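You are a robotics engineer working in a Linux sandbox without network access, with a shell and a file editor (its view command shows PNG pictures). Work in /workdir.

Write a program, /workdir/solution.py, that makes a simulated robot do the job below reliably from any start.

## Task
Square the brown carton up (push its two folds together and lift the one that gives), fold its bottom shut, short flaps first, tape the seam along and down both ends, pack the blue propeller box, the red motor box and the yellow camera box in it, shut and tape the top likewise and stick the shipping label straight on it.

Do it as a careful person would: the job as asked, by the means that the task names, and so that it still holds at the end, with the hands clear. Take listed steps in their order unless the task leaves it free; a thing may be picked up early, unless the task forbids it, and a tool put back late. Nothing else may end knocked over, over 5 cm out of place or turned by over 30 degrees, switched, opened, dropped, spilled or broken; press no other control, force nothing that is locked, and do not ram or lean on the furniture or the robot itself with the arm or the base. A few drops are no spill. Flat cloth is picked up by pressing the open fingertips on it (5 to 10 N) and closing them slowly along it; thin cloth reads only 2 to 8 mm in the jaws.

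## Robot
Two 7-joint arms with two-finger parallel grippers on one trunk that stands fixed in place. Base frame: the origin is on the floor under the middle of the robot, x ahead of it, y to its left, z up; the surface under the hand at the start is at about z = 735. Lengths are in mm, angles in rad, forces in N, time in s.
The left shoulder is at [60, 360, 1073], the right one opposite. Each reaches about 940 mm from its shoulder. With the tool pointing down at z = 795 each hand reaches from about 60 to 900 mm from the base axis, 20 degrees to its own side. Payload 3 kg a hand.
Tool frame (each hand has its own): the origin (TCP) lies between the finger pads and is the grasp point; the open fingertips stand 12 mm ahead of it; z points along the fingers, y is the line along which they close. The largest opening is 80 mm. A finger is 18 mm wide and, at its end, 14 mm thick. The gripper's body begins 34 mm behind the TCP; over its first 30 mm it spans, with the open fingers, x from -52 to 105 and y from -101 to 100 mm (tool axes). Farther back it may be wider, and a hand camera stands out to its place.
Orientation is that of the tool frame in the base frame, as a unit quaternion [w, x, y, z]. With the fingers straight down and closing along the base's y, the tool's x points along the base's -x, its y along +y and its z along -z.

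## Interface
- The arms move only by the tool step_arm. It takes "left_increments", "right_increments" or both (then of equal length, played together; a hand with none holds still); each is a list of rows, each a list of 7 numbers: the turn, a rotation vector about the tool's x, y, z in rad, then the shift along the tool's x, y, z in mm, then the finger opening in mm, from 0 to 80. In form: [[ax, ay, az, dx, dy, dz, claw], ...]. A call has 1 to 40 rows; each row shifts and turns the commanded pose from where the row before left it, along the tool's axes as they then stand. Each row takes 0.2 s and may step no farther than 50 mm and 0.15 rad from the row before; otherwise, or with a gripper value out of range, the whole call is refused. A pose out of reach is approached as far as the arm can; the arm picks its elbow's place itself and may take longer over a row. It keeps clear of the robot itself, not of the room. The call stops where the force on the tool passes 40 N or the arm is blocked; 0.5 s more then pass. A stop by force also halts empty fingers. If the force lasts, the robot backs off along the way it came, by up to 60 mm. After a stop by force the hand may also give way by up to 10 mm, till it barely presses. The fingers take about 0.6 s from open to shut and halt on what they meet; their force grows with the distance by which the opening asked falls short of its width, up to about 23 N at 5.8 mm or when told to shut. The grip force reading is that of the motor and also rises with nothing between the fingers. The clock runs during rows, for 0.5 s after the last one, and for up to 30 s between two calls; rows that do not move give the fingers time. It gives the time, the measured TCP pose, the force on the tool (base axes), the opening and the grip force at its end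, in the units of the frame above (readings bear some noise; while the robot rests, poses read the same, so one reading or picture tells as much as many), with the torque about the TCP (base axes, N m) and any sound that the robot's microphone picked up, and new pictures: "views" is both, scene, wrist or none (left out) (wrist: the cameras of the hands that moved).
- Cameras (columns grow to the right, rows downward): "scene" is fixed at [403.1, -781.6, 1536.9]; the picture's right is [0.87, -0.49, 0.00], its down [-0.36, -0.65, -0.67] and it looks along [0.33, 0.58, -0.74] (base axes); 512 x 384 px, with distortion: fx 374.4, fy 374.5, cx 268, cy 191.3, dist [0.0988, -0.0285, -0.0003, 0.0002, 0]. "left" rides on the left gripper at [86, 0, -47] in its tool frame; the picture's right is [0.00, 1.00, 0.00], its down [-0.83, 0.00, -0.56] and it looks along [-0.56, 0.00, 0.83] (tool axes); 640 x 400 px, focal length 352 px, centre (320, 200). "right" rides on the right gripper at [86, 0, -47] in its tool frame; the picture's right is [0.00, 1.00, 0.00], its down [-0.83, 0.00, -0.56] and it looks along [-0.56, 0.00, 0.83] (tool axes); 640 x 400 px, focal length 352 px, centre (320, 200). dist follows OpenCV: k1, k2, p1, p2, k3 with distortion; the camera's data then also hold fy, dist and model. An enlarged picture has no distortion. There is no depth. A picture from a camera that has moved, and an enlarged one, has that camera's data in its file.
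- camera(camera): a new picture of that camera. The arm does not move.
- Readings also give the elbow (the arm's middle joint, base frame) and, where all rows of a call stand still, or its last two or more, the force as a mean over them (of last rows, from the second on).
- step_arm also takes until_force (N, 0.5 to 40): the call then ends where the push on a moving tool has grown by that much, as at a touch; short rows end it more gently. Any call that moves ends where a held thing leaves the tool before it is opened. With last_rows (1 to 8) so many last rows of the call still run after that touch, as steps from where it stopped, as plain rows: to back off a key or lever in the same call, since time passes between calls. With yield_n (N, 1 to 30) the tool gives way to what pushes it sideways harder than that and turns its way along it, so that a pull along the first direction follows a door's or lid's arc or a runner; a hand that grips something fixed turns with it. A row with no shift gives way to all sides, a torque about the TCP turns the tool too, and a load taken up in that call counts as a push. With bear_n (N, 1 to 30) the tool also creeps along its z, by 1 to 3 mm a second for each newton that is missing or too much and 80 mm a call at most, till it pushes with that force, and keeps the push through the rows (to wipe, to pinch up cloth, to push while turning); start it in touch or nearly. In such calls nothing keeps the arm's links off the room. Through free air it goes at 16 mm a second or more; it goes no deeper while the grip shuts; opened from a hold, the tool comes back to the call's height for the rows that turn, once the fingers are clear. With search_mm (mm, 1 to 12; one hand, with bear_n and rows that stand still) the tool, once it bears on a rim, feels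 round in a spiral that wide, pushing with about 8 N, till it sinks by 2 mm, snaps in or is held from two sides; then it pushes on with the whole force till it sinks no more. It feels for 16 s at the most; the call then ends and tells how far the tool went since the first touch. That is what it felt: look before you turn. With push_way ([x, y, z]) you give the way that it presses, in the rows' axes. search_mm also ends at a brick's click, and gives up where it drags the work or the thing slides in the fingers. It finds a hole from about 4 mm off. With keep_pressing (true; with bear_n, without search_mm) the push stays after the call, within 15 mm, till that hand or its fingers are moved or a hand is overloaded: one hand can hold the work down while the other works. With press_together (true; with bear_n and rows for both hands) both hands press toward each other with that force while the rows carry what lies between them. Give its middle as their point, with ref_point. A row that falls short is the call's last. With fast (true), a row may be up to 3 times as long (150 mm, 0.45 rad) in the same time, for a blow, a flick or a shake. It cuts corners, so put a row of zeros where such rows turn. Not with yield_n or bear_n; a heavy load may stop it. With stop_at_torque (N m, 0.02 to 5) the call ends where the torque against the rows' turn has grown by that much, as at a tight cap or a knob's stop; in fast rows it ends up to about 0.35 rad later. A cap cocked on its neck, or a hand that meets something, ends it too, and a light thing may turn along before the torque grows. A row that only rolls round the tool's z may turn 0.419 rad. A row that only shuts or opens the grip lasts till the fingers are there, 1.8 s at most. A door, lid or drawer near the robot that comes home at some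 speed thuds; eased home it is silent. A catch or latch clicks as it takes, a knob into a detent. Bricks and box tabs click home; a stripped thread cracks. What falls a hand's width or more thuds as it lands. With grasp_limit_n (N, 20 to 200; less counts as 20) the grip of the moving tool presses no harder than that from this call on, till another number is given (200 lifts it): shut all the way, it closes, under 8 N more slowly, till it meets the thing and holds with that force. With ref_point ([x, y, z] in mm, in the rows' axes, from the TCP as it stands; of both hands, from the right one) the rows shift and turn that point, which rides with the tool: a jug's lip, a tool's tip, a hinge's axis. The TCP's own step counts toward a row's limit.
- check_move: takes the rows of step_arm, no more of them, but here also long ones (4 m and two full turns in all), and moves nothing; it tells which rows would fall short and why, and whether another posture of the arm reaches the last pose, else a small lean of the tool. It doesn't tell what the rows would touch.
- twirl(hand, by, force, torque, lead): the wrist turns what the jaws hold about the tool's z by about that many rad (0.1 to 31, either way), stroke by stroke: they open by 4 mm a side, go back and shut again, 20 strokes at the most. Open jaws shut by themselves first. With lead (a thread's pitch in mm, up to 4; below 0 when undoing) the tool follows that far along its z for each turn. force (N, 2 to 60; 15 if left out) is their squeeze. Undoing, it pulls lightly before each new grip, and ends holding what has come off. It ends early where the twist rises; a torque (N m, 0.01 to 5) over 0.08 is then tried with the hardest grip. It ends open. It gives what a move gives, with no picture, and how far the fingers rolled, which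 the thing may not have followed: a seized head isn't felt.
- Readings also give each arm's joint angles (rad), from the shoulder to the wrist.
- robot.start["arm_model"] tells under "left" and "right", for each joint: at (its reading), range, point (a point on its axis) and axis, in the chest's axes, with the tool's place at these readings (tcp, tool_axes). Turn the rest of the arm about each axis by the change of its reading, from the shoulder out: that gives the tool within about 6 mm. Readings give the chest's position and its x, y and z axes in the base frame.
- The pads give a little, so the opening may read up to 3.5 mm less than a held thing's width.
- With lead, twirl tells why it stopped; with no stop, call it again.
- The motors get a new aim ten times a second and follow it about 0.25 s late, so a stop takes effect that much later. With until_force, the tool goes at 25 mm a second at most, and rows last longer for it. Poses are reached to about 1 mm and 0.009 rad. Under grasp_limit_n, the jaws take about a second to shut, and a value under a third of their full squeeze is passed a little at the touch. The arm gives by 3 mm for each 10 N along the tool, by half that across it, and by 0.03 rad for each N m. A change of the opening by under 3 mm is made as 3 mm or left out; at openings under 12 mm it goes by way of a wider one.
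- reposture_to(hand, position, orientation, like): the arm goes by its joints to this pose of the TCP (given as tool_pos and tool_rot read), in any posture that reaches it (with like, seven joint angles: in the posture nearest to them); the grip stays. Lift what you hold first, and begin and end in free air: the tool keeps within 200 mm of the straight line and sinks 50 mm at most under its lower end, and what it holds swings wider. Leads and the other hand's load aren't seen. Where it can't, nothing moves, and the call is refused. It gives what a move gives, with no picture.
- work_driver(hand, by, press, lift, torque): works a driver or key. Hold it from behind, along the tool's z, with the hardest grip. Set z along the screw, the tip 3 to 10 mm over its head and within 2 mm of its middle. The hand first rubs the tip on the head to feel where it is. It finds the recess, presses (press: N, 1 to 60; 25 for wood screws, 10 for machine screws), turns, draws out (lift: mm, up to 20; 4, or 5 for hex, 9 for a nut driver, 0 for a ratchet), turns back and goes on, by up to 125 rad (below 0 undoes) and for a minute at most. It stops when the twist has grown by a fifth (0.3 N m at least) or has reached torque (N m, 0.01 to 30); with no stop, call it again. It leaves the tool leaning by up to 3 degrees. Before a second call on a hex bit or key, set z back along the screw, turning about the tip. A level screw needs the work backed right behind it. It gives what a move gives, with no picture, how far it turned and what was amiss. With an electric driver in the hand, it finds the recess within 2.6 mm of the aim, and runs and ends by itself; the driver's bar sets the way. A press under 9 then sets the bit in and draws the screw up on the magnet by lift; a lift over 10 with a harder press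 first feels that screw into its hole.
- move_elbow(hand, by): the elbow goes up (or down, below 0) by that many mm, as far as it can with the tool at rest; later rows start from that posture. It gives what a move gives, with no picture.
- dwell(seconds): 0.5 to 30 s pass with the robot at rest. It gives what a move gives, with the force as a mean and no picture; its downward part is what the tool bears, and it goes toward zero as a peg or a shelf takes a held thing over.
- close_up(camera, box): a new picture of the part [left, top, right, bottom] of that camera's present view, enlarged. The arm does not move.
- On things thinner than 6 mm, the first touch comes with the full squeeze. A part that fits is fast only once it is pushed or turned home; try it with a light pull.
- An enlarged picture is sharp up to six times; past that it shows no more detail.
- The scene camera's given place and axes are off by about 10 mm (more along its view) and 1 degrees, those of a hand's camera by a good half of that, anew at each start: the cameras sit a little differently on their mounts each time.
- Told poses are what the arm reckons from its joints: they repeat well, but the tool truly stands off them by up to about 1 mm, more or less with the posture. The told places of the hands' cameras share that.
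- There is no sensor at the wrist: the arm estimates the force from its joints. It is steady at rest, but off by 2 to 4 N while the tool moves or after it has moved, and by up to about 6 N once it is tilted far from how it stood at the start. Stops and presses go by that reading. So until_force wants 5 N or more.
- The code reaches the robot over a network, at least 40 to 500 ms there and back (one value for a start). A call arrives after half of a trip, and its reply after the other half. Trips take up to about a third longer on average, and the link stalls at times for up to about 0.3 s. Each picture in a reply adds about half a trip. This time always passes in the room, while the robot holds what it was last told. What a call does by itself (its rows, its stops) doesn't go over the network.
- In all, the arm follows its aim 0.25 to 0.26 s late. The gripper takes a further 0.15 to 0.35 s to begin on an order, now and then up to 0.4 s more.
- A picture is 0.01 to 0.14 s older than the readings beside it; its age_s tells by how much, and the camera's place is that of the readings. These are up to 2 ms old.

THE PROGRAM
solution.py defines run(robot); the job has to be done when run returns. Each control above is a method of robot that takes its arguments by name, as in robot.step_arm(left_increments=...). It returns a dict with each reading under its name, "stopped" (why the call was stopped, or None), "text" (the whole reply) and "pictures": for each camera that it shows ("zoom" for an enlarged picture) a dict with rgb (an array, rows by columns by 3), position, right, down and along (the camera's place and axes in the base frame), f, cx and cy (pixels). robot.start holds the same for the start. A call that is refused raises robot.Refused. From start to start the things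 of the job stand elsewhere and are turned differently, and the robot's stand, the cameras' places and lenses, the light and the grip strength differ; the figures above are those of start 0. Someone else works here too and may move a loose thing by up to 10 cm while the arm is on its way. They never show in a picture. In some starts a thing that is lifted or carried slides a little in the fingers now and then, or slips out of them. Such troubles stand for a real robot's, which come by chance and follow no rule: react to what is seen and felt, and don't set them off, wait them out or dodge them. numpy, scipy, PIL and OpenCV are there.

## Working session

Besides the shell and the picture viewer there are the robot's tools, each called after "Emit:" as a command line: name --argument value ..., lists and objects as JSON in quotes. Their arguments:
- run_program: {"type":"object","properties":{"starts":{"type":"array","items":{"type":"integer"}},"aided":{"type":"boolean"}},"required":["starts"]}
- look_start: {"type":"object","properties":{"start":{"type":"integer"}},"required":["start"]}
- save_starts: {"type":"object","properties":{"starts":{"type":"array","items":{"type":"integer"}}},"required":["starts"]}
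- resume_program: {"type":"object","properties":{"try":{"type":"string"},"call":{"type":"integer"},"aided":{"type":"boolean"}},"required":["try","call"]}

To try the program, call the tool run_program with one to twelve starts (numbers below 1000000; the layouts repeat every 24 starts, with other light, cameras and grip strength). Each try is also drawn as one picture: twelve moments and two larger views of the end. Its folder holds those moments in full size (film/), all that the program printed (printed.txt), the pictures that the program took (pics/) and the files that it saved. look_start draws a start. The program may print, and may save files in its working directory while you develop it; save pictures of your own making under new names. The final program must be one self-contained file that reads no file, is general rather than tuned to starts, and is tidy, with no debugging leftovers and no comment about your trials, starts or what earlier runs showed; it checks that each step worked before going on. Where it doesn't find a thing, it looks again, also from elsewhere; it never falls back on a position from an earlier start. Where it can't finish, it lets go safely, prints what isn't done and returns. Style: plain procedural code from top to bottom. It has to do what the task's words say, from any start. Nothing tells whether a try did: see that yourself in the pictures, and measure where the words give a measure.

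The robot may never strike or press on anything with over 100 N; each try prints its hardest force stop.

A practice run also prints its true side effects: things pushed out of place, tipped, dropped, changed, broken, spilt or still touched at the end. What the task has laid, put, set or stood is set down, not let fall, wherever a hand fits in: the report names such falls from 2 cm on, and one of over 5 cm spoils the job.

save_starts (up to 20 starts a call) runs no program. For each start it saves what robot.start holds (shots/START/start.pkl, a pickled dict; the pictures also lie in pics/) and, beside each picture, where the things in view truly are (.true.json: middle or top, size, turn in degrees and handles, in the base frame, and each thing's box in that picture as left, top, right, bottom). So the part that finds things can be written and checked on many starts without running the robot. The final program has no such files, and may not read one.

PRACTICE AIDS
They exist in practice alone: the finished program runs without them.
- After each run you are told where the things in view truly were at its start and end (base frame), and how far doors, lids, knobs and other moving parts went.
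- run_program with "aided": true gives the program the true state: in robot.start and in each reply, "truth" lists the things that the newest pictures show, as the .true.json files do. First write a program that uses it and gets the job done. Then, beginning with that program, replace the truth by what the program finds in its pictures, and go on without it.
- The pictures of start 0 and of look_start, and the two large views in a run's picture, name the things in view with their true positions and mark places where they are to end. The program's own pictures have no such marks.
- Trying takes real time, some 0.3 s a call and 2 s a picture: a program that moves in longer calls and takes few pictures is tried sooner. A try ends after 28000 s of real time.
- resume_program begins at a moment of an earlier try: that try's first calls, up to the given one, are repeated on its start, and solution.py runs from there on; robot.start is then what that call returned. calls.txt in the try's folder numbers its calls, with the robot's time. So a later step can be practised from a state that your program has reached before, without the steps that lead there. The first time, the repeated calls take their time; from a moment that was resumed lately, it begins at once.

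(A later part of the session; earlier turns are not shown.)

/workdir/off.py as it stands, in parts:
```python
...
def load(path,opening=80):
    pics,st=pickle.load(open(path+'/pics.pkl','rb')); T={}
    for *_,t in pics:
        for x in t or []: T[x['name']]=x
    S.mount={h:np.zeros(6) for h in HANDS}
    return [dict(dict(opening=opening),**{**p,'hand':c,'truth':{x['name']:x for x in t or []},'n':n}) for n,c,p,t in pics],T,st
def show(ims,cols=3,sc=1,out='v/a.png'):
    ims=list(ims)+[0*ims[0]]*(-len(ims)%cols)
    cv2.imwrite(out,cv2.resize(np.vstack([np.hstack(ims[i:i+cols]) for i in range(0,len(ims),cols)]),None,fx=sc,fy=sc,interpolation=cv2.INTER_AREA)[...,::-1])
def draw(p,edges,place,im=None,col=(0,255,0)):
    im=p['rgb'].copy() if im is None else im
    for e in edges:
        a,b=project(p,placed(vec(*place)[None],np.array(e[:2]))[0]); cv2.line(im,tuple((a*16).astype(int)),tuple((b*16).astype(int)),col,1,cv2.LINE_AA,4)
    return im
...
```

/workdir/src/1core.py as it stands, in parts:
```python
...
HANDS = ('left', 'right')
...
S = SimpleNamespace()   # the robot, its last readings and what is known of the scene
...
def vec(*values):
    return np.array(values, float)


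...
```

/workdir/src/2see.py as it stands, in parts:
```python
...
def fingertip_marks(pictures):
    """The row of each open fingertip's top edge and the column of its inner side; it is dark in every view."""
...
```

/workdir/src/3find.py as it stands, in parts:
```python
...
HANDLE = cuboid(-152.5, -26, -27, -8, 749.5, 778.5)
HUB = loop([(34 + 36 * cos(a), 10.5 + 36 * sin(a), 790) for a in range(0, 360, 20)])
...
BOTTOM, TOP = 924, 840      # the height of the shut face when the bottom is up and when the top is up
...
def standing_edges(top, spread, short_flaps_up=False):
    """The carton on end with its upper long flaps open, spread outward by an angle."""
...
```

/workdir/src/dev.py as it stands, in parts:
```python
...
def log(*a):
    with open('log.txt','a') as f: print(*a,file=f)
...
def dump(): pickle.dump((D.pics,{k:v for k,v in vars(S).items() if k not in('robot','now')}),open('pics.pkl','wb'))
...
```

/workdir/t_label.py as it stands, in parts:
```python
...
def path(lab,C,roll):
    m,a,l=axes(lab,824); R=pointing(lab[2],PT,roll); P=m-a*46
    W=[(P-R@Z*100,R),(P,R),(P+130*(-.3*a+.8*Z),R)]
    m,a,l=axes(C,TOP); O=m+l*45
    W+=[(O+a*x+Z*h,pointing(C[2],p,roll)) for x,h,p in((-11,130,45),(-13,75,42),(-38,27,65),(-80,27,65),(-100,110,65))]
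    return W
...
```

```bash
cd /workdir; cat src/dev.py
```

```text
# ================================================================ DEV ONLY
import pickle, os, time
from PIL import Image
np.set_printoptions(suppress=True,precision=2,linewidth=200)
D=SimpleNamespace(n=0,k=0,T={},pics=[],verbose=True,tag='')
def log(*a):
    with open('log.txt','a') as f: print(*a,file=f)
def I(v): return '('+','.join('%d'%round(float(x)) for x in v)+')'
def truth(r,show=True):
    for t in r.get('truth') or []: D.T[t['name']]=t
    Q={t['name'].replace('brown carton','').strip():t for t in r.get('truth') or []}
    s=' '.join('%s=%.0f'%(''.join(w[0] for w in n.split()[:-1])+n.split()[-1][0].upper(),t['now']) for n,t in sorted(Q.items()) if 'now' in t and abs(t['now'])>1.5 and n not in('back wall','right wall'))
    c=Q.get('')
    g=Q.get('red tape gun')
    if g and g['centre'][2]>770:
        p,R=pose('right'); s+=' gun'+I((np.array(g['centre'])-p)@R)+' t%.0f'%(g['tilt']-np.degrees(np.arccos(-R[2,2])))
    s+=''.join(' '+n for n in Q if 'tape' in n and n!='red tape gun')
    w=([I([*c['centre'],c['yaw'],c['tilt']])] if c else [])+s.split(); old=getattr(D,'w',set())
    if show and Q: log('    T',*[x for x in w if x not in old]); D.w=set(w)
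class Spy:
    def __init__(s,r): s.r=r; s.start=r.start; s.Refused=r.Refused
    def __getattr__(s,name):
        f=getattr(s.r,name)
        def call(**kw):
            try: r=f(**kw)
            except s.Refused as e: log('   refused',name,str(e)[:260]); raise
            D.n+=1
            if name=='camera':
                r['pictures'][kw['camera']]['opening']=S.now.get(kw['camera']+'_grip_width',0)
                truth(r,False); D.pics.append((D.n,kw['camera'],r['pictures'][kw['camera']],r.get('truth')))
            elif 'left_tool_pos' in r and D.verbose:
                o='#%d'%D.n
                for h in HANDS:
                    if h+'_increments' in kw or kw.get('hand')==h:
                        p=np.array(r[h+'_tool_pos']); q=np.array(r[h+'_joint angles']); lo,hi=np.array(RANGE).T; m=np.minimum(q-lo,hi-q)
                        o+=' %s%s e%s F%s g%.0f'%(h[0],I(p),I(p-S.aim[h][0]),I(r[h+'_contact_force']),r[h+'_grip_width'])+(' M%.2f gf%.0f'%(np.array(r[h+'_torque'])@pose(h)[1][:,2],r[h+'_grip_force']) if 19<r[h+'_grip_width']<33 and h=='right' else '')+(' j%d!%.2f'%(m.argmin()+1,m.min()) if m.min()<.15 else '')+(' '+str(q.round(1)).replace(' ',',').replace(',,',',') if getattr(D,'q','')==h else '')
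                x=[l for l in r['text'].split('\n') if ('short' in l or not l.startswith(('left','right','time','chest','stopped','stops so'))) and l]
                log(o,(r['stopped'] or '')[:90],' '.join(x)[:300])
            return r
        return call
RANGE=[[-2.86234, 2.86234], [-1.72788, 1.72788], [-2.86234, 2.86234], [0.10472, 3.03687], [-2.86234, 2.86234], [-0.57596, 3.12414], [-3.64774, 2.07694]]
def snap(P=None,size=250,cam='scene'):
    D.k+=1; name='s%02d'%D.k; R=S.robot.r
    if P is None: r=R.camera(camera=cam); pic=r['pictures'][cam]
    else:
        if not hasattr(D,'scene'):
            D.scene=R.start.get('pictures',{}).get('scene')
            if D.scene is None: D.scene=R.camera(camera=cam)['pictures'][cam]; D.n+=1
        pic=D.scene; d=np.array(P)-pic['position']; z=d@pic['along']; u=pic['cx']+pic['f']*(d@pic['right'])/z; v=pic['cy']+pic['f']*(d@pic['down'])/z
        hh=size*pic['f']/z; H,W=pic['rgb'].shape[:2]
        r=R.close_up(camera=cam,box=[int(max(0,u-hh*W/H)),int(max(0,v-hh)),int(min(W,u+hh*W/H)),int(min(H,v+hh))]); pic=r['pictures']['zoom']
    D.n+=1; Image.fromarray(pic['rgb']).save(name+'.png'); log('   snap',name); truth(r); return pic
def tr(): truth(S.robot.r.camera(camera='scene')); D.n+=1
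def thing(n):
    t=D.T.get(n); log('    ',n,t and {k:v for k,v in t.items() if k in('centre','yaw','tilt')}); return t
def joints(): log('    q',*[np.round(S.now[h+'_joint angles'],2) for h in HANDS])
def mark(name):
    log('== %s call %d t=%.0f'%(name,D.n,S.now['time_s']))
    pickle.dump(({k:v for k,v in vars(S).items() if k not in('robot','now')},D.n,D.T,getattr(D,'scene',None)),open('mark_%s.pkl'%name,'wb'))
def restore(path):
    st,D.n,D.T,sc=pickle.load(open(path,'rb')); vars(S).update(st)
    if sc is not None: D.scene=sc
def dump(): pickle.dump((D.pics,{k:v for k,v in vars(S).items() if k not in('robot','now')}),open('pics.pkl','wb'))
def check():
    T=D.T
    def e(p,t,dy=0,per=360): return np.round(vec(p[0]-t['centre'][0],p[1]-t['centre'][1],wrap(p[2]-t['yaw']-dy,per)),1)
    o=['edge',round(S.edge),'end',S.end]
    for c,nm in(('blue','blue propeller box'),('red','red motor box'),('yellow','yellow camera box')):
        if nm in T and c in S.boxes: o+=[c,I(S.boxes[c][0]),e(S.boxes[c][0],T[nm],0,180)]
    if 'shipping label' in T: o+=['label',e(S.label,T['shipping label'],90)]
    if 'red tape gun' in T: o+=['gun',I(S.gun),e(S.gun,T['red tape gun'])]
    log(*o)
def ctruth():
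    T=D.T; a,b=T.get('brown carton'),T.get('brown carton back wall')
    log('   carton est',np.round(S.carton,1),'true front',a and (a['centre'],a['yaw']),'back',b and b['centre'])
def stages(robot,names,start=None):
    begin(Spy(robot))
    if start: restore(start)
    try:
        for n in names:
            (globals()[n] if isinstance(n,str) else n)()
            if isinstance(n,str):
                if D.verbose: tr()
                ctruth(); mark(n)
                if n in('survey','clear_the_table'): check()
    except Exception as e:
        import traceback; log('FAIL',repr(e),[(f.name,f.lineno) for f in traceback.extract_tb(e.__traceback__)][1:]); joints(); snap()
        if isinstance(e,Trouble): log('letting go'); let_go_safely()
    dump()
def tracing(fn):
    """run fn with every multi-waypoint go split up and traced"""
    global go
    old=go
    def g(hand,*ws,**o):
        for w in ws:
            r=old(hand,w,**o); tr()
            if r: break
        return r
    go=g
    try: fn()
    finally: go=old
def sn(): snap(vec(*S.carton[:2],860),260)
def after(fn):
    """run fn with the truth logged after every move"""
    global move
    old=move
    def g(*a,**o):
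        r=old(*a,**o); tr(); return r
    move=g
    try: fn()
    finally: move=old
def ends(top):
    """montage of the carton's far end, top and near end, rectified"""
    m,a,l=axes(S.carton,top); v=D.verbose; D.verbose=False; out=[]
    def rect(pic,o,ex,ey,w,h):
        g=o+np.arange(-w,w,.7)[None,:,None]*ex+np.arange(-h,h,.7)[:,None,None]*ey
        return sample(pic['rgb'],project(pic,g))
    travel(over=top+140,left=REST['left'],right=(m+a*195-l*150+Z*110,rot(Z,S.carton[2]+130)@rot(Y,-12)@DOWN,80))
    p=photograph('right'); out.append(rect(p,m+a*123.3-Z*35,l,-Z,70,50)); out.append(rect(p,m+a*60,l,a,70,70))
    travel(over=top+140,right=(m-a*135-l*60+Z*150,rot(Z,S.carton[2]+20)@rot(Y,-12)@DOWN,80))
    q=photograph('right'); out.append(rect(q,m-a*60,l,a,70,70)); out.append(rect(q,m-a*123.3-Z*35,-l,-Z,70,50))
    H=max(o.shape[0] for o in out); D.k+=1
    Image.fromarray(np.hstack([np.pad(o,((0,H-o.shape[0]),(0,4),(0,0))) for o in out])).save('s%02d.png'%D.k); D.verbose=v
def state(path):
    def f():
        aim,claw=S.aim,S.claw; vars(S).update(pickle.load(open(path+'/pics.pkl','rb'))[1]); S.aim=aim
    return f
def whole(robot,first=0,last=99,start=None): stages(robot,[f.__name__ for f in STEPS.values()][first:last],start)
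_look=look_at_carton
def look_at_carton(*a,**k):
    n=len(D.pics); _look(*a,**k); T={t['name']:t for t in D.pics[-1][3] or []}; f,b=T.get('brown carton'),T.get('brown carton back wall')
    log('   look q%.2f n%d'%(D.share,len(D.pics)-n),I(S.carton),'err '+I(S.carton-vec(*np.add(f['centre'],b['centre'])[:2]/2,S.carton[2]+wrap(f['yaw']-S.carton[2],180))) if f and b else '')
_cg=confirm_gun
def confirm_gun(p):
    r=_cg(p); log('   confirm',r); return r
_fit=fit
def fit(*a,**k):
    r=_fit(*a,**k); D.share=r[1]; return r
def lab():
    r=S.robot.r.camera(camera='left'); D.n+=1; t={x['name']:x for x in r['truth']}.get('shipping label')
    if not t:
        r=S.robot.r.camera(camera='scene'); D.n+=1; t={x['name']:x for x in r['truth']}.get('shipping label')
    m,a,l=axes(S.carton,TOP)
    log('      label',t and (I((vec(*t['centre'])-m)@rot(Z,S.carton[2])),round(wrap(t['yaw']+90-S.carton[2])),t['tilt'],t['size'],t['foot_top_z'],'hand',I((vec(*t['centre'])-pose('left')[0])@pose('left')[1])))
def flat_label(fn=None):
    global TOP,go
    TOP=749; S.carton=vec(*placed(S.carton[None],vec(0,-170,0)[None])[0,0,:2],S.carton[2]); S.clear=950
    rest('right'); look_for_label(); lab()
    take_label(); lab()
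    old=go
    def g(hand,*ws,**o):
        for w in ws:
            old(hand,w,**o)
            if hand=='left': lab()
    go=g
    lay_label(); go=old; lab(); snap(vec(*S.carton[:2],800),200)
```

```bash
cd /workdir; cat > /tmp/a.py <<'E'
exec(open('/workdir/off.py').read())
P,T,st=load('runs/098_start27')
print(st.keys() if hasattr(st,'keys') else type(st))
for k,p in enumerate(P): print(k,p['n'],p['hand'],p['position'].round(), list(p['truth']))
E
python3 /tmp/a.py | tail -20 | cut -c1-200; tail -40 runs/098_start27/log.txt | sed 's/  */ /g' | cut -c1-200
```

```text
17 67 right [ 432. -208. 1109.] ['blue propeller box', 'brown carton inside', 'red motor box', 'yellow camera box', 'shipping label', 'brown carton front bottom flap', 'brown carton left bottom flap',
18 81 left [ 336.  -37. 1057.] ['brown carton', 'blue propeller box', 'brown carton inside', 'red motor box', 'yellow camera box', 'shipping label', 'brown carton back wall', 'brown carton back bottom
19 83 left [ 336.  -37. 1057.] ['brown carton', 'blue propeller box', 'brown carton inside', 'red motor box', 'yellow camera box', 'shipping label', 'brown carton back wall', 'brown carton back bottom
20 99 right [ 661. -303. 1197.] ['brown carton', 'blue propeller box', 'brown carton inside', 'red motor box', 'yellow camera box', 'shipping label', 'brown carton front bottom flap', 'brown carton ri
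21 109 right [ 688. -369. 1190.] ['brown carton', 'blue propeller box', 'brown carton inside', 'red motor box', 'yellow camera box', 'shipping label', 'brown carton back bottom flap', 'brown carton ri
22 111 right [ 549. -332. 1189.] ['brown carton', 'blue propeller box', 'brown carton inside', 'red motor box', 'yellow camera box', 'shipping label', 'brown carton back bottom flap', 'brown carton ri
23 112 right [ 549. -332. 1190.] ['brown carton', 'blue propeller box', 'brown carton inside', 'red motor box', 'yellow camera box', 'shipping label', 'brown carton back bottom flap', 'brown carton ri
24 124 right [ 656. -378. 1189.] ['brown carton', 'blue propeller box', 'brown carton inside', 'red motor box', 'yellow camera box', 'shipping label', 'brown carton back bottom flap', 'brown carton le
25 126 right [ 656. -378. 1189.] ['brown carton', 'blue propeller box', 'brown carton inside', 'red motor box', 'yellow camera box', 'shipping label', 'brown carton back bottom flap', 'brown carton le
26 128 right [ 516. -335. 1190.] ['brown carton', 'blue propeller box', 'brown carton inside', 'red motor box', 'yellow camera box', 'shipping label', 'brown carton back bottom flap', 'brown carton le
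27 132 right [ 516. -335. 1190.] ['brown carton', 'blue propeller box', 'brown carton inside', 'red motor box', 'yellow camera box', 'shipping label', 'brown carton left bottom flap', 'brown carton le
28 135 right [ 558. -600. 1026.] ['brown carton', 'blue propeller box', 'brown carton inside', 'red motor box', 'yellow camera box', 'shipping label', 'brown carton left bottom flap', 'brown carton le
29 137 right [ 718. -625.  855.] ['brown carton', 'blue propeller box', 'brown carton inside', 'red motor box', 'yellow camera box', 'shipping label', 'brown carton left bottom flap', 'brown carton le
30 139 right [ 597. -612. 1027.] ['brown carton', 'blue propeller box', 'brown carton inside', 'red motor box', 'yellow camera box', 'shipping label', 'brown carton left bottom flap', 'brown carton le
31 141 right [ 726. -624.  856.] ['brown carton', 'blue propeller box', 'brown carton inside', 'red motor box', 'yellow camera box', 'shipping label', 'brown carton left bottom flap', 'brown carton le
32 143 right [ 605. -610. 1027.] ['brown carton', 'blue propeller box', 'brown carton inside', 'red motor box', 'yellow camera box', 'shipping label', 'brown carton left bottom flap', 'brown carton le
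33 145 right [ 726. -625.  856.] ['brown carton', 'blue propeller box', 'brown carton inside', 'red motor box', 'yellow camera box', 'shipping label', 'brown carton left bottom flap', 'brown carton le
34 147 right [ 606. -610. 1028.] ['brown carton', 'blue propeller box', 'brown carton inside', 'red motor box', 'yellow camera box', 'shipping label', 'brown carton left bottom flap', 'brown carton le
35 149 right [ 726. -625.  857.] ['brown carton', 'blue propeller box', 'brown carton inside', 'red motor box', 'yellow camera box', 'shipping label', 'brown carton left bottom flap', 'brown carton le
36 151 right [ 605. -611. 1028.] ['brown carton', 'blue propeller box', 'brown carton inside', 'red motor box', 'yellow camera box', 'shipping label', 'brown carton left bottom flap', 'brown carton le
#116 l(671,17,983) e(0,0,0) F(-2,0,-2) g0 r(663,-216,983) e(1,1,0) F(0,-1,3) g0 
#117 l(668,-61,946) e(0,-1,4) F(0,2,6) g0 r(666,-139,946) e(1,1,3) F(0,-1,8) g0 
#118 l(669,-61,937) e(1,-1,8) F(0,-1,12) g0 r(666,-139,937) e(1,1,8) F(0,-1,17) g0 
#119 l(671,22,1012) e(-1,1,0) F(1,0,-2) g0 r(662,-221,1012) e(1,0,0) F(-1,0,2) g0 
 T (672,-185,871,-1,90) bbF=46 fbF=46 lbF=89 lW=88 rbF=90
 carton est [666.5 -99.8 -2.3] true front ([672.0, -185.0, 871.0], -1.0) back [682.0, -12.0, 871.0]
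== fold_bottom call 120 t=324
#121 r(660,-283,1166) e(1,0,0) F(0,0,2) g80 
#122 l(671,22,1076) e(0,1,0) F(0,-1,-2) g80 
#123 l(586,14,1076) e(-85,-8,0) F(-2,1,-1) g80 
#125 r(660,-284,1166) e(1,0,0) F(1,-1,2) g80 
#127 r(568,-255,1166) e(0,0,0) F(1,0,2) g80 
 look q0.50 n3 (649,-107,-4) err (-28,-8,-3)
#129 l(564,-102,1016) e(0,0,0) F(-1,0,0) g80 
#130 l(565,-102,959) e(0,0,1) F(-2,1,5) g40 
#131 l(565,-103,936) e(1,-1,9) F(-3,2,16) g39 
 look q0.48 n1 (658,-105,-6) err (-19,-8,-4)
#133 r(653,-601,1001) e(1,0,1) F(0,0,2) g80 
#134 r(652,-600,998) e(0,1,-1) F(1,0,2) g80 
#136 r(815,-627,839) e(0,1,0) F(1,-1,1) g80 
 confirm False
#138 r(691,-612,999) e(0,0,0) F(0,1,2) g80 
#140 r(823,-626,838) e(0,1,-1) F(0,0,2) g80 
 confirm False
#142 r(699,-610,999) e(0,0,0) F(0,0,1) g80 
#144 r(823,-627,838) e(-1,0,-1) F(0,0,1) g80 
 confirm False
#146 r(700,-610,1000) e(0,0,0) F(1,1,2) g80 
#148 r(822,-627,839) e(0,0,0) F(-1,0,2) g80 
 confirm False
#150 r(699,-611,1000) e(0,0,1) F(0,0,1) g80 
FAIL Trouble('the tape gun could not be picked up') [('tape_bottom', 1658), ('tape', 1361), ('take_gun', 1252)]
 q [ 0.69 0.56 0.06 1.64 -0.04 0.94 0.71] [ 0.11 0.46 -0.56 1.76 0.44 0.84 -0.65]
 snap s01
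 T (671,-183,871,-2,90) bbF=90 fbF=90 lbF=90
letting go
#153 l(566,-104,942) e(0,0,6) F(-2,1,4) g58 r(699,-611,1000) e(0,0,0) F(0,-1,2) g80 
#154 l(565,-102,997) e(0,1,-9) F(-2,0,-2) g59 r(685,-610,1068) e(0,1,-1) F(1,1,1) g80 
#155 l(421,301,1083) e(1,1,-7) F(0,0,-1) g80 r(520,-519,1089) e(0,1,-1) F(0,-1,0) g80 
#156 l(421,300,1090) e(1,0,0) F(-1,1,-2) g80 
```

```bash
cd /workdir; head -20 runs/098_start27/log.txt | sed 's/  */ /g' | cut -c1-250; grep -n "look q\|edge\|carton est" runs/098_start27/log.txt | cut -c1-200; cat > /tmp/a.py <<'E'
exec(open('/workdir/off.py').read())
P,T,st=load('runs/098_start27')
vars(S).update(st)
print(S.mount, S.gun, T['red tape gun'])
ims=[P[k]['rgb'] for k in (0,1,2,3,4,5)]
ims+=[draw(P[26],standing_edges(BOTTOM,-42),S.carton),draw(P[36],HANDLE+HUB,S.gun),draw(P[35],HANDLE+HUB,S.gun)]
show(ims,3,.7)
E
python3 /tmp/a.py
```

```text
#1 l(400,149,1190) e(0,-1,0) F(-2,2,-1) g80 r(400,-430,1190) e(0,0,0) F(1,0,1) g80 
#4 l(620,260,1080) e(0,0,0) F(-3,0,0) g80 r(620,-439,1080) e(0,1,0) F(0,0,0) g80 
#7 l(620,100,1001) e(0,0,1) F(-2,2,0) g80 r(620,-340,1001) e(0,0,1) F(0,0,1) g80 
 T (714,-214,737,-76,0) lW=2
 carton est [ 694.3 -208.8 10.4] true front ([714.0, -214.0, 737.0], -76.0) back [757.0, -379.0, 747.0]
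== survey call 10 t=11
edge 560 end 398.0 blue (715,295,-14) [ 0.1 0.2 -0.4] red (732,95,87) [ 1.3 0.6 -0.8] yellow (832,206,-57) [ 0.2 0.8 -0.1] label [ 1.4 0.2 -0. ]
#11 r(520,-520,1091) e(0,0,1) F(1,-1,1) g80 
#12 l(833,206,818) e(0,0,1) F(-2,2,-1) g65 
#14 l(832,204,808) e(0,-1,0) F(-2,0,1) g65 
#15 l(832,204,768) e(0,0,1) F(-1,1,2) g65 
#16 l(832,204,768) e(-1,0,1) F(-2,1,2) g44 
#17 l(833,205,798) e(0,0,0) F(-2,2,0) g44 
#18 l(640,205,808) e(1,0,1) F(-2,1,0) g44 
#19 l(640,204,768) e(0,0,1) F(-2,1,1) g44 
#20 l(640,204,768) e(0,-1,1) F(-2,1,2) g59 
#21 l(640,205,798) e(0,0,0) F(-2,1,-2) g59 
#22 l(639,205,858) e(0,0,0) F(-2,1,-2) g59 
#24 l(733,94,818) e(1,-1,0) F(-2,1,0) g65 
#26 l(731,94,808) e(0,-1,1) F(-1,1,1) g65 
5:   carton est [ 694.3 -208.8   10.4] true front ([714.0, -214.0, 737.0], -76.0) back [757.0, -379.0, 747.0]
7:edge 560 end 398.0 blue (715,295,-14) [ 0.1  0.2 -0.4] red (732,95,87) [ 1.3  0.6 -0.8] yellow (832,206,-57) [ 0.2  0.8 -0.1] label [ 1.4  0.2 -0. ]
31:   carton est [ 694.3 -208.8   10.4] true front ([714.0, -214.0, 737.0], -76.0) back [757.0, -379.0, 747.0]
33:edge 560 end 398.0 blue (715,295,-14) [ 0.1  0.2 -0.4] red (760,191,0) [1.3 0.8 0.3] yellow (641,205,-90) [0.5 0.7 0.5] label [ 1.4  0.2 -0. ]
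71:   carton est [ 661.3 -141.3    4.5] true front ([660.0, -139.0, 737.0], -85.0) back [660.0, -141.0, 910.0]
97:   look q0.46 n2 (667,-100,-2) err (-11,-8,-2)
106:   carton est [666.5 -99.8  -2.3] true front ([672.0, -185.0, 871.0], -1.0) back [682.0, -12.0, 871.0]
113:   look q0.50 n3 (649,-107,-4) err (-28,-8,-3)
117:   look q0.48 n1 (658,-105,-6) err (-19,-8,-4)
{'left': array([ 1.12, -8.02, -1.3 , -0.09, -0.26,  0.03]), 'right': array([ 6.09, -0.22,  4.22,  3.42,  0.82,  4.53])} [ 862.94 -610.71   -0.79] {'name': 'red tape gun', 'centre': [881.0, -615.0, 764.0], 'size': [307.0, 125.0, 58.0], 'yaw': 2.0, 'tilt': 0, 'foot_top_z': [735.0, 793.0], 'handles': [[788.0, -635.0, 764.0]]}
```

View /workdir/v/a.png

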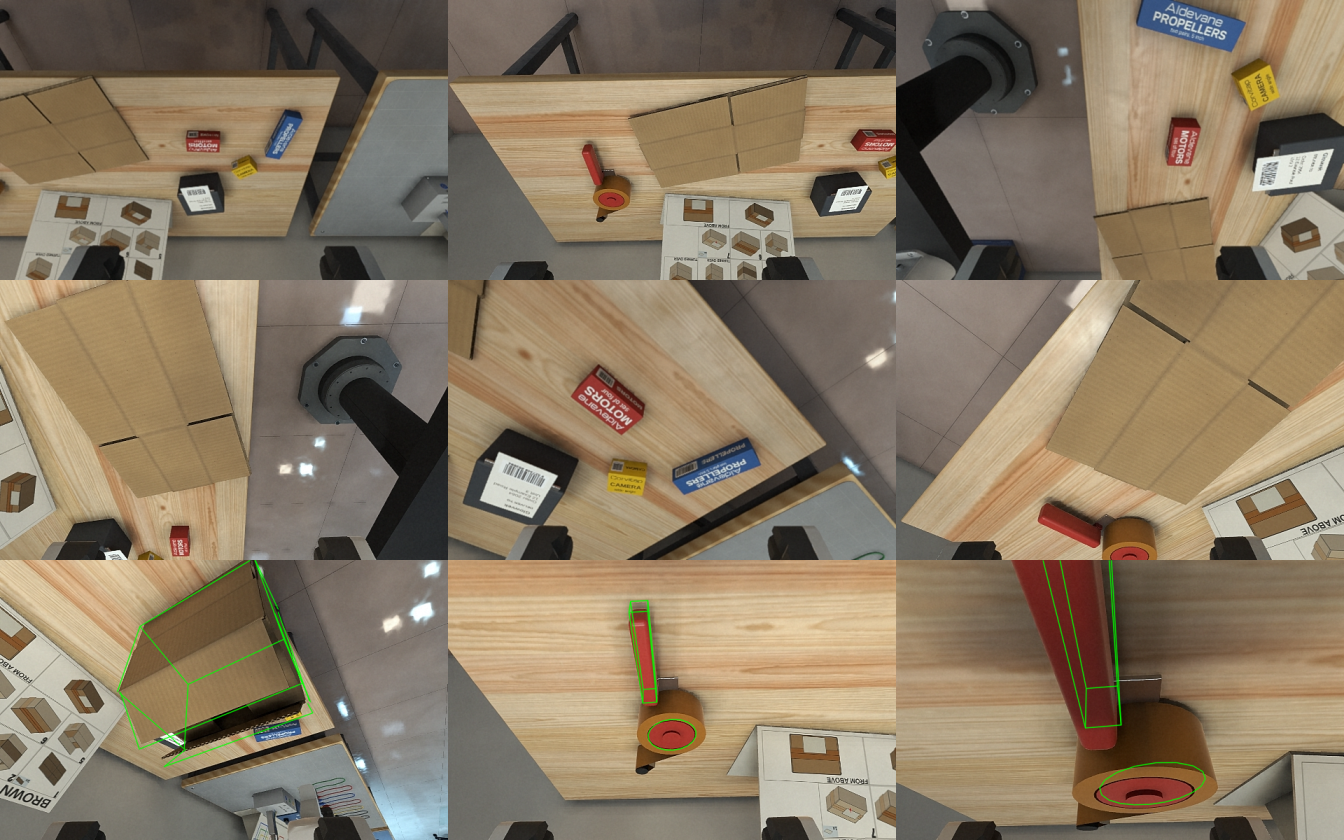

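```bash
cd /workdir; cat > /tmp/a.py <<'E'
exec(open('/workdir/off.py').read())
import glob
for r in sorted(glob.glob('runs/098_*')+glob.glob('runs/096_*')+glob.glob('runs/090_*')):
    try: P,T,st=load(r)
    except Exception as e: print(r,e); continue
    V={h:[p for p in P[:6] if p['hand']==h] for h in HANDS}
    print(r[5:],*[fingertip_marks(V[h]).round(1) for h in HANDS],*[st['mount'][h].round(1) for h in HANDS])
P,T,st=load('runs/098_start27')
V=[p for p in P[:6] if p['hand']=='right']
show([p['rgb'][240:] for p in V]+[np.max([p['rgb'][240:] for p in V],0)],1,1.6)
E
python3 /tmp/a.py | sed 's/  */ /g'
```

```text
090_start1 [323.7 178.5 328.4 452.5] [338.3 152.5 339.8 464.5] [ 2.1 -3. -3. -0.7 -0.6 -0.5] [ 2.8 0.4 8.5 0.6 -0. -0.2]
090_start10 [330.5 176.5 332.2 480.5] [320. 177.5 319.6 457.5] [-2.5 0.6 6.5 0.1 0. -0.2] [ 1.2 -0.3 -1.1 -0.6 -0.2 0.1]
090_start11 [330.5 178.5 330.8 466.5] [350.6 183.5 349.7 477.5] [-1.6 -1.3 1.3 0. 0.4 -0.1] [-1.7 -5.4 3.3 0. -0.5 0.4]
090_start12 [341.8 176.5 340.3 479.5] [318.6 179.5 319.7 453.5] [-2.6 -1.9 6.4 -0. 0.3 0.1] [ 0.3 0.6 -4. 0.4 0.2 -0.3]
090_start13 [301.4 179.5 300.4 443.5] [344.6 166.5 342.5 453.5] [ 1.7 4. -7.6 0.1 0.4 0.1] [ 2.4 -5. 1.2 -0.2 0.2 0.2]
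090_start15 [297.3 191.5 295.8 461.5] [322.8 195.5 322.4 460.5] [-2.6 5.9 -5.1 0.1 0.3 0.2] [-1.4 -1.4 -7.5 0.5 -0.5 0.2]
090_start19 [330.7 169.5 326.6 453.5] [320.6 195.5 322.5 481.5] [ 2.6 -1. -0.1 0.1 0.1 0.7] [-4.9 1. 0.5 0.1 -0.3 -0.2]
090_start21 [311.8 202.5 311. 449.5] [367.6 134.5 368.5 487.5] [ -2.7 -1.5 -14.7 -0.1 0.3 0. ] [ 1.6 -1.9 19.2 0.3 0.1 -0.2]
090_start5 [293.8 190.5 296.2 465.5] [338.5 183.5 340.2 474.5] [-2.2 7. -3.3 0.2 -0.2 -0.3] [-3.2 -2.7 2.3 0.2 0.1 -0.4]
090_start6 [317.2 195.5 316.9 445.5] [311.5 173.5 311.5 456.5] [ -0.9 -3.1 -13.3 -0.2 0.3 0. ] [ 1.9 2.7 -0.1 -0.3 -0.2 0.1]
090_start7 [347.8 163.5 345.2 440.5] [323.5 184.5 324.6 440.5] [ 4.8 -7.3 -2.4 -0.2 0.3 0.3] [ 0.8 -3.3 -11. 0.3 0.5 -0.5]
090_start9 [313.3 208.5 311.3 458.5] [333.5 173.5 329.5 459.5] [ -4.1 0. -14.1 0.8 -0.1 0.3] [ 0.6 -1.1 0.5 0.4 0.3 0.5]
096_start24 [305.9 167.5 306.5 438.5] [327.6 162.5 325.6 453.5] [ 4.8 3.5 -5. 0.2 0. -0.1] [2.9 0.6 2.2 0.3 0.2 0.2]
096_start25 [311.4 171.5 313. 451.5] [315.8 175.5 313.1 451.5] [ 3.2 2.9 -1.4 0.2 -0.5 -0.1] [ 1.1 1.6 -3. 0. 0.4 0.3]
096_start35 [317.6 187.5 318.6 476.5] [332.6 172.5 331.4 469.5] [-3.4 1.4 2. -0.4 -0.1 -0.1] [ 1.1 -0.7 4.5 -0.2 -0.6 0.5]
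096_start37 [307.7 196.5 311.9 452.5] [319.4 156.5 322.2 460.5] [ -2.2 -0.6 -10.4 -0.6 0. -0.8] [ 3.1 3.5 6.4 0.3 -0.2 -0.4]
098_start26 [324.4 172.5 324.9 456.5] [320.8 198.5 319.2 453.5] [-0.1 0.1 -0.1 0.2 0.7 -0.3] [ -2.9 -2.2 -11.5 0.4 0.4 0.1]
098_start27 [351.6 177.5 352.1 457.5] [373.6 150.5 341. 454.5] [ 1.1 -8. -1.3 -0.1 -0.3 0. ] [ 6.1 -0.2 4.2 3.4 0.8 4.5]
098_start28 [340.7 185.5 336.7 484.5] [315. 190.5 312.4 465.5] [-3.3 -1.6 4.9 0.2 -0.1 0.8] [-2.7 2. -3.4 0.2 0.2 0.4]
098_start29 [365.2 143.5 366.5 466.5] [325.2 201.5 322.1 472.5] [ 3.2 -4.9 11.8 0.3 0.1 -0.2] [-6.1 -2.1 -4.4 -0.3 0.6 0.3]
098_start30 [313.8 182.5 314.8 476.5] [326.9 185.5 324.9 484.5] [-3.2 3.8 3.4 0.1 0.2 -0.2] [-4. 1.2 5. -0. 0. 0.2]
098_start31 [341.3 170.5 340.3 448.5] [317.3 186.5 314.3 457.5] [ 2.8 -5.3 -2.1 -0. 0.1 0.2] [-1.1 0.8 -4.8 0.1 0.3 0.4]
098_start32 [346.8 188.5 347. 464.5] [318.3 180.5 313.7 456.5] [-2. -6.8 -3.1 0.3 0. 0. ] [ 0.4 1.6 -3. 0.2 0.2 0.7]
098_start33 [319.8 174.5 321.4 450.5] [337.4 175.5 334.1 462.5] [ 2. 0.3 -3. 0.3 -0.1 -0.2] [-0.5 -3.2 1.3 -0.3 0.4 0.3]
098_start34 [336.4 183.5 335.1 476.5] [341.9 177.5 341.3 475.5] [-3.2 -1.6 2.9 0.2 0.2 0.1] [-2.5 -2. 4.3 0.5 0.3 -0.1]
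098_start36 [296.5 194.5 297.5 459.5] [338. 185.5 340.6 459.5] [-2.3 5.4 -7.3 0.2 0. -0.1] [-0.9 -5.1 -3.9 0.3 -0.2 -0.4]
098_start38 [359.5 147.5 360.5 444.5] [315.9 188.5 314.8 474.5] [ 7.5 -7.3 4.5 0.1 -0.6 0.1] [-2.8 2.3 0.7 -0.1 -0.2 0.2]
098_start39 [295.1 180.5 297. 470.5] [338.1 176.5 341.2 449.5] [-2.8 6.5 2.6 -0.9 0.4 -0.4] [ 1.4 -6.4 -3.7 -0.4 0. -0.6]
```

View /workdir/v/a.png

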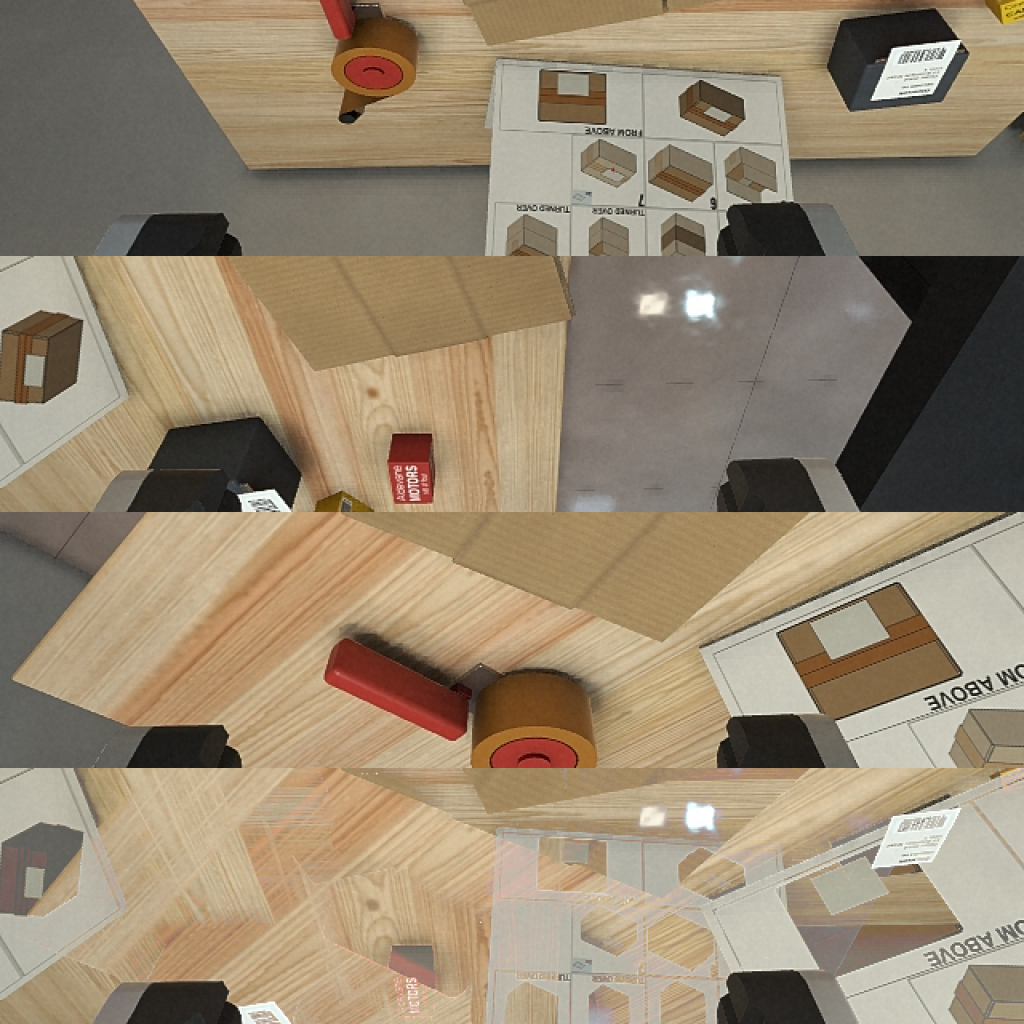

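```bash
cd /workdir; cat > /tmp/a.py <<'E'
exec(open('/workdir/off.py').read())
import glob,os
def marks2(pictures,share,pc):
    light = np.log(np.max([cv2.GaussianBlur(p['rgb'].astype(np.float32).max(2), (0, 0), .8) for p in pictures], 0) + 20)
    marks, middle = [], light.shape[1] // 2
    for side in (-1, 1):
        half = light[240:, middle:] if side > 0 else light[240:, middle - 1::-1]
        black=np.percentile(half, pc)
        dark = (half < black + share*(np.median(half[:, :80])-black)).astype(np.uint8)
        _, patches, stats, _ = cv2.connectedComponentsWithStats(cv2.morphologyEx(dark, cv2.MORPH_OPEN, np.ones((9, 9))))
        pad = patches == 1 + np.argmax(stats[1:, cv2.CC_STAT_AREA])
        top = np.argmax(pad.sum(1) > 15)
        inner = np.argmax(pad[top:top + 45].sum(0) > 5)
        fall = np.maximum(-np.diff(half[top - 4:top + 5, inner + 16:inner + 36].mean(1)), 1e-6) ** 2
        marks += [240 + top + np.average(np.arange(-3., 5), weights=fall), middle - .5 + side * inner]
    return vec(*marks)
seen={}
for r in sorted(glob.glob('runs/0[89]*')):
    s=r.split('start')[1]
    if not os.path.exists(r+'/mark_survey.pkl') : continue
    try: P,T,st=load(r)
    except Exception as e: continue
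    if P[0]['n']!=2: continue
    seen[s]={h:[{'rgb':p['rgb']} for p in P[:6] if p['hand']==h] for h in HANDS}
pickle.dump(seen,open('/tmp/fing.pkl','wb'))
print(len(seen))
for share,pc in ((.5,4),(.5,1),(.45,1),(.4,1),(.35,1),(.3,1)):
    bad=[];d=[]
    for s,V in seen.items():
        for h in HANDS:
            a=fingertip_marks(V[h]); b=marks2(V[h],share,pc); d.append(b-a)
            if np.abs(a-b).max()>1.5: bad.append((s,h[0],(b-a).round()))
    print(share,pc,np.median(d,0),np.abs(d).mean(0),len(bad),bad[:8])
E
python3 /tmp/a.py | sed 's/  */ /g;s/array//g'
```

```text
40
0.5 4 [0. 0. 0. 0.] [0. 0. 0. 0.] 0 []
0.5 1 [0. 0. 0. 0.] [0. 0.15 0.33 0.21] 1 [('27', 'r', ([ 0., -1., 26., -6.]))]
0.45 1 [0. 0. 0. 0.] [0. 0.28 0.34 0.34] 1 [('27', 'r', ([ 0., -1., 26., -6.]))]
0.4 1 [0. 0. 0. 0.] [0.01 0.4 0.34 0.47] 1 [('27', 'r', ([ 0., -1., 26., -6.]))]
0.35 1 [ 0. -0.5 -0. 1. ] [0.01 0.5 0.34 0.66] 1 [('27', 'r', ([ 0., -1., 26., -6.]))]
0.3 1 [-0. -1. -0.01 1. ] [0.01 0.74 0.34 0.85] 2 [('27', 'r', ([ 0., -1., 26., -6.])), ('38', 'l', ([-0., -1., -0., 2.]))]
```

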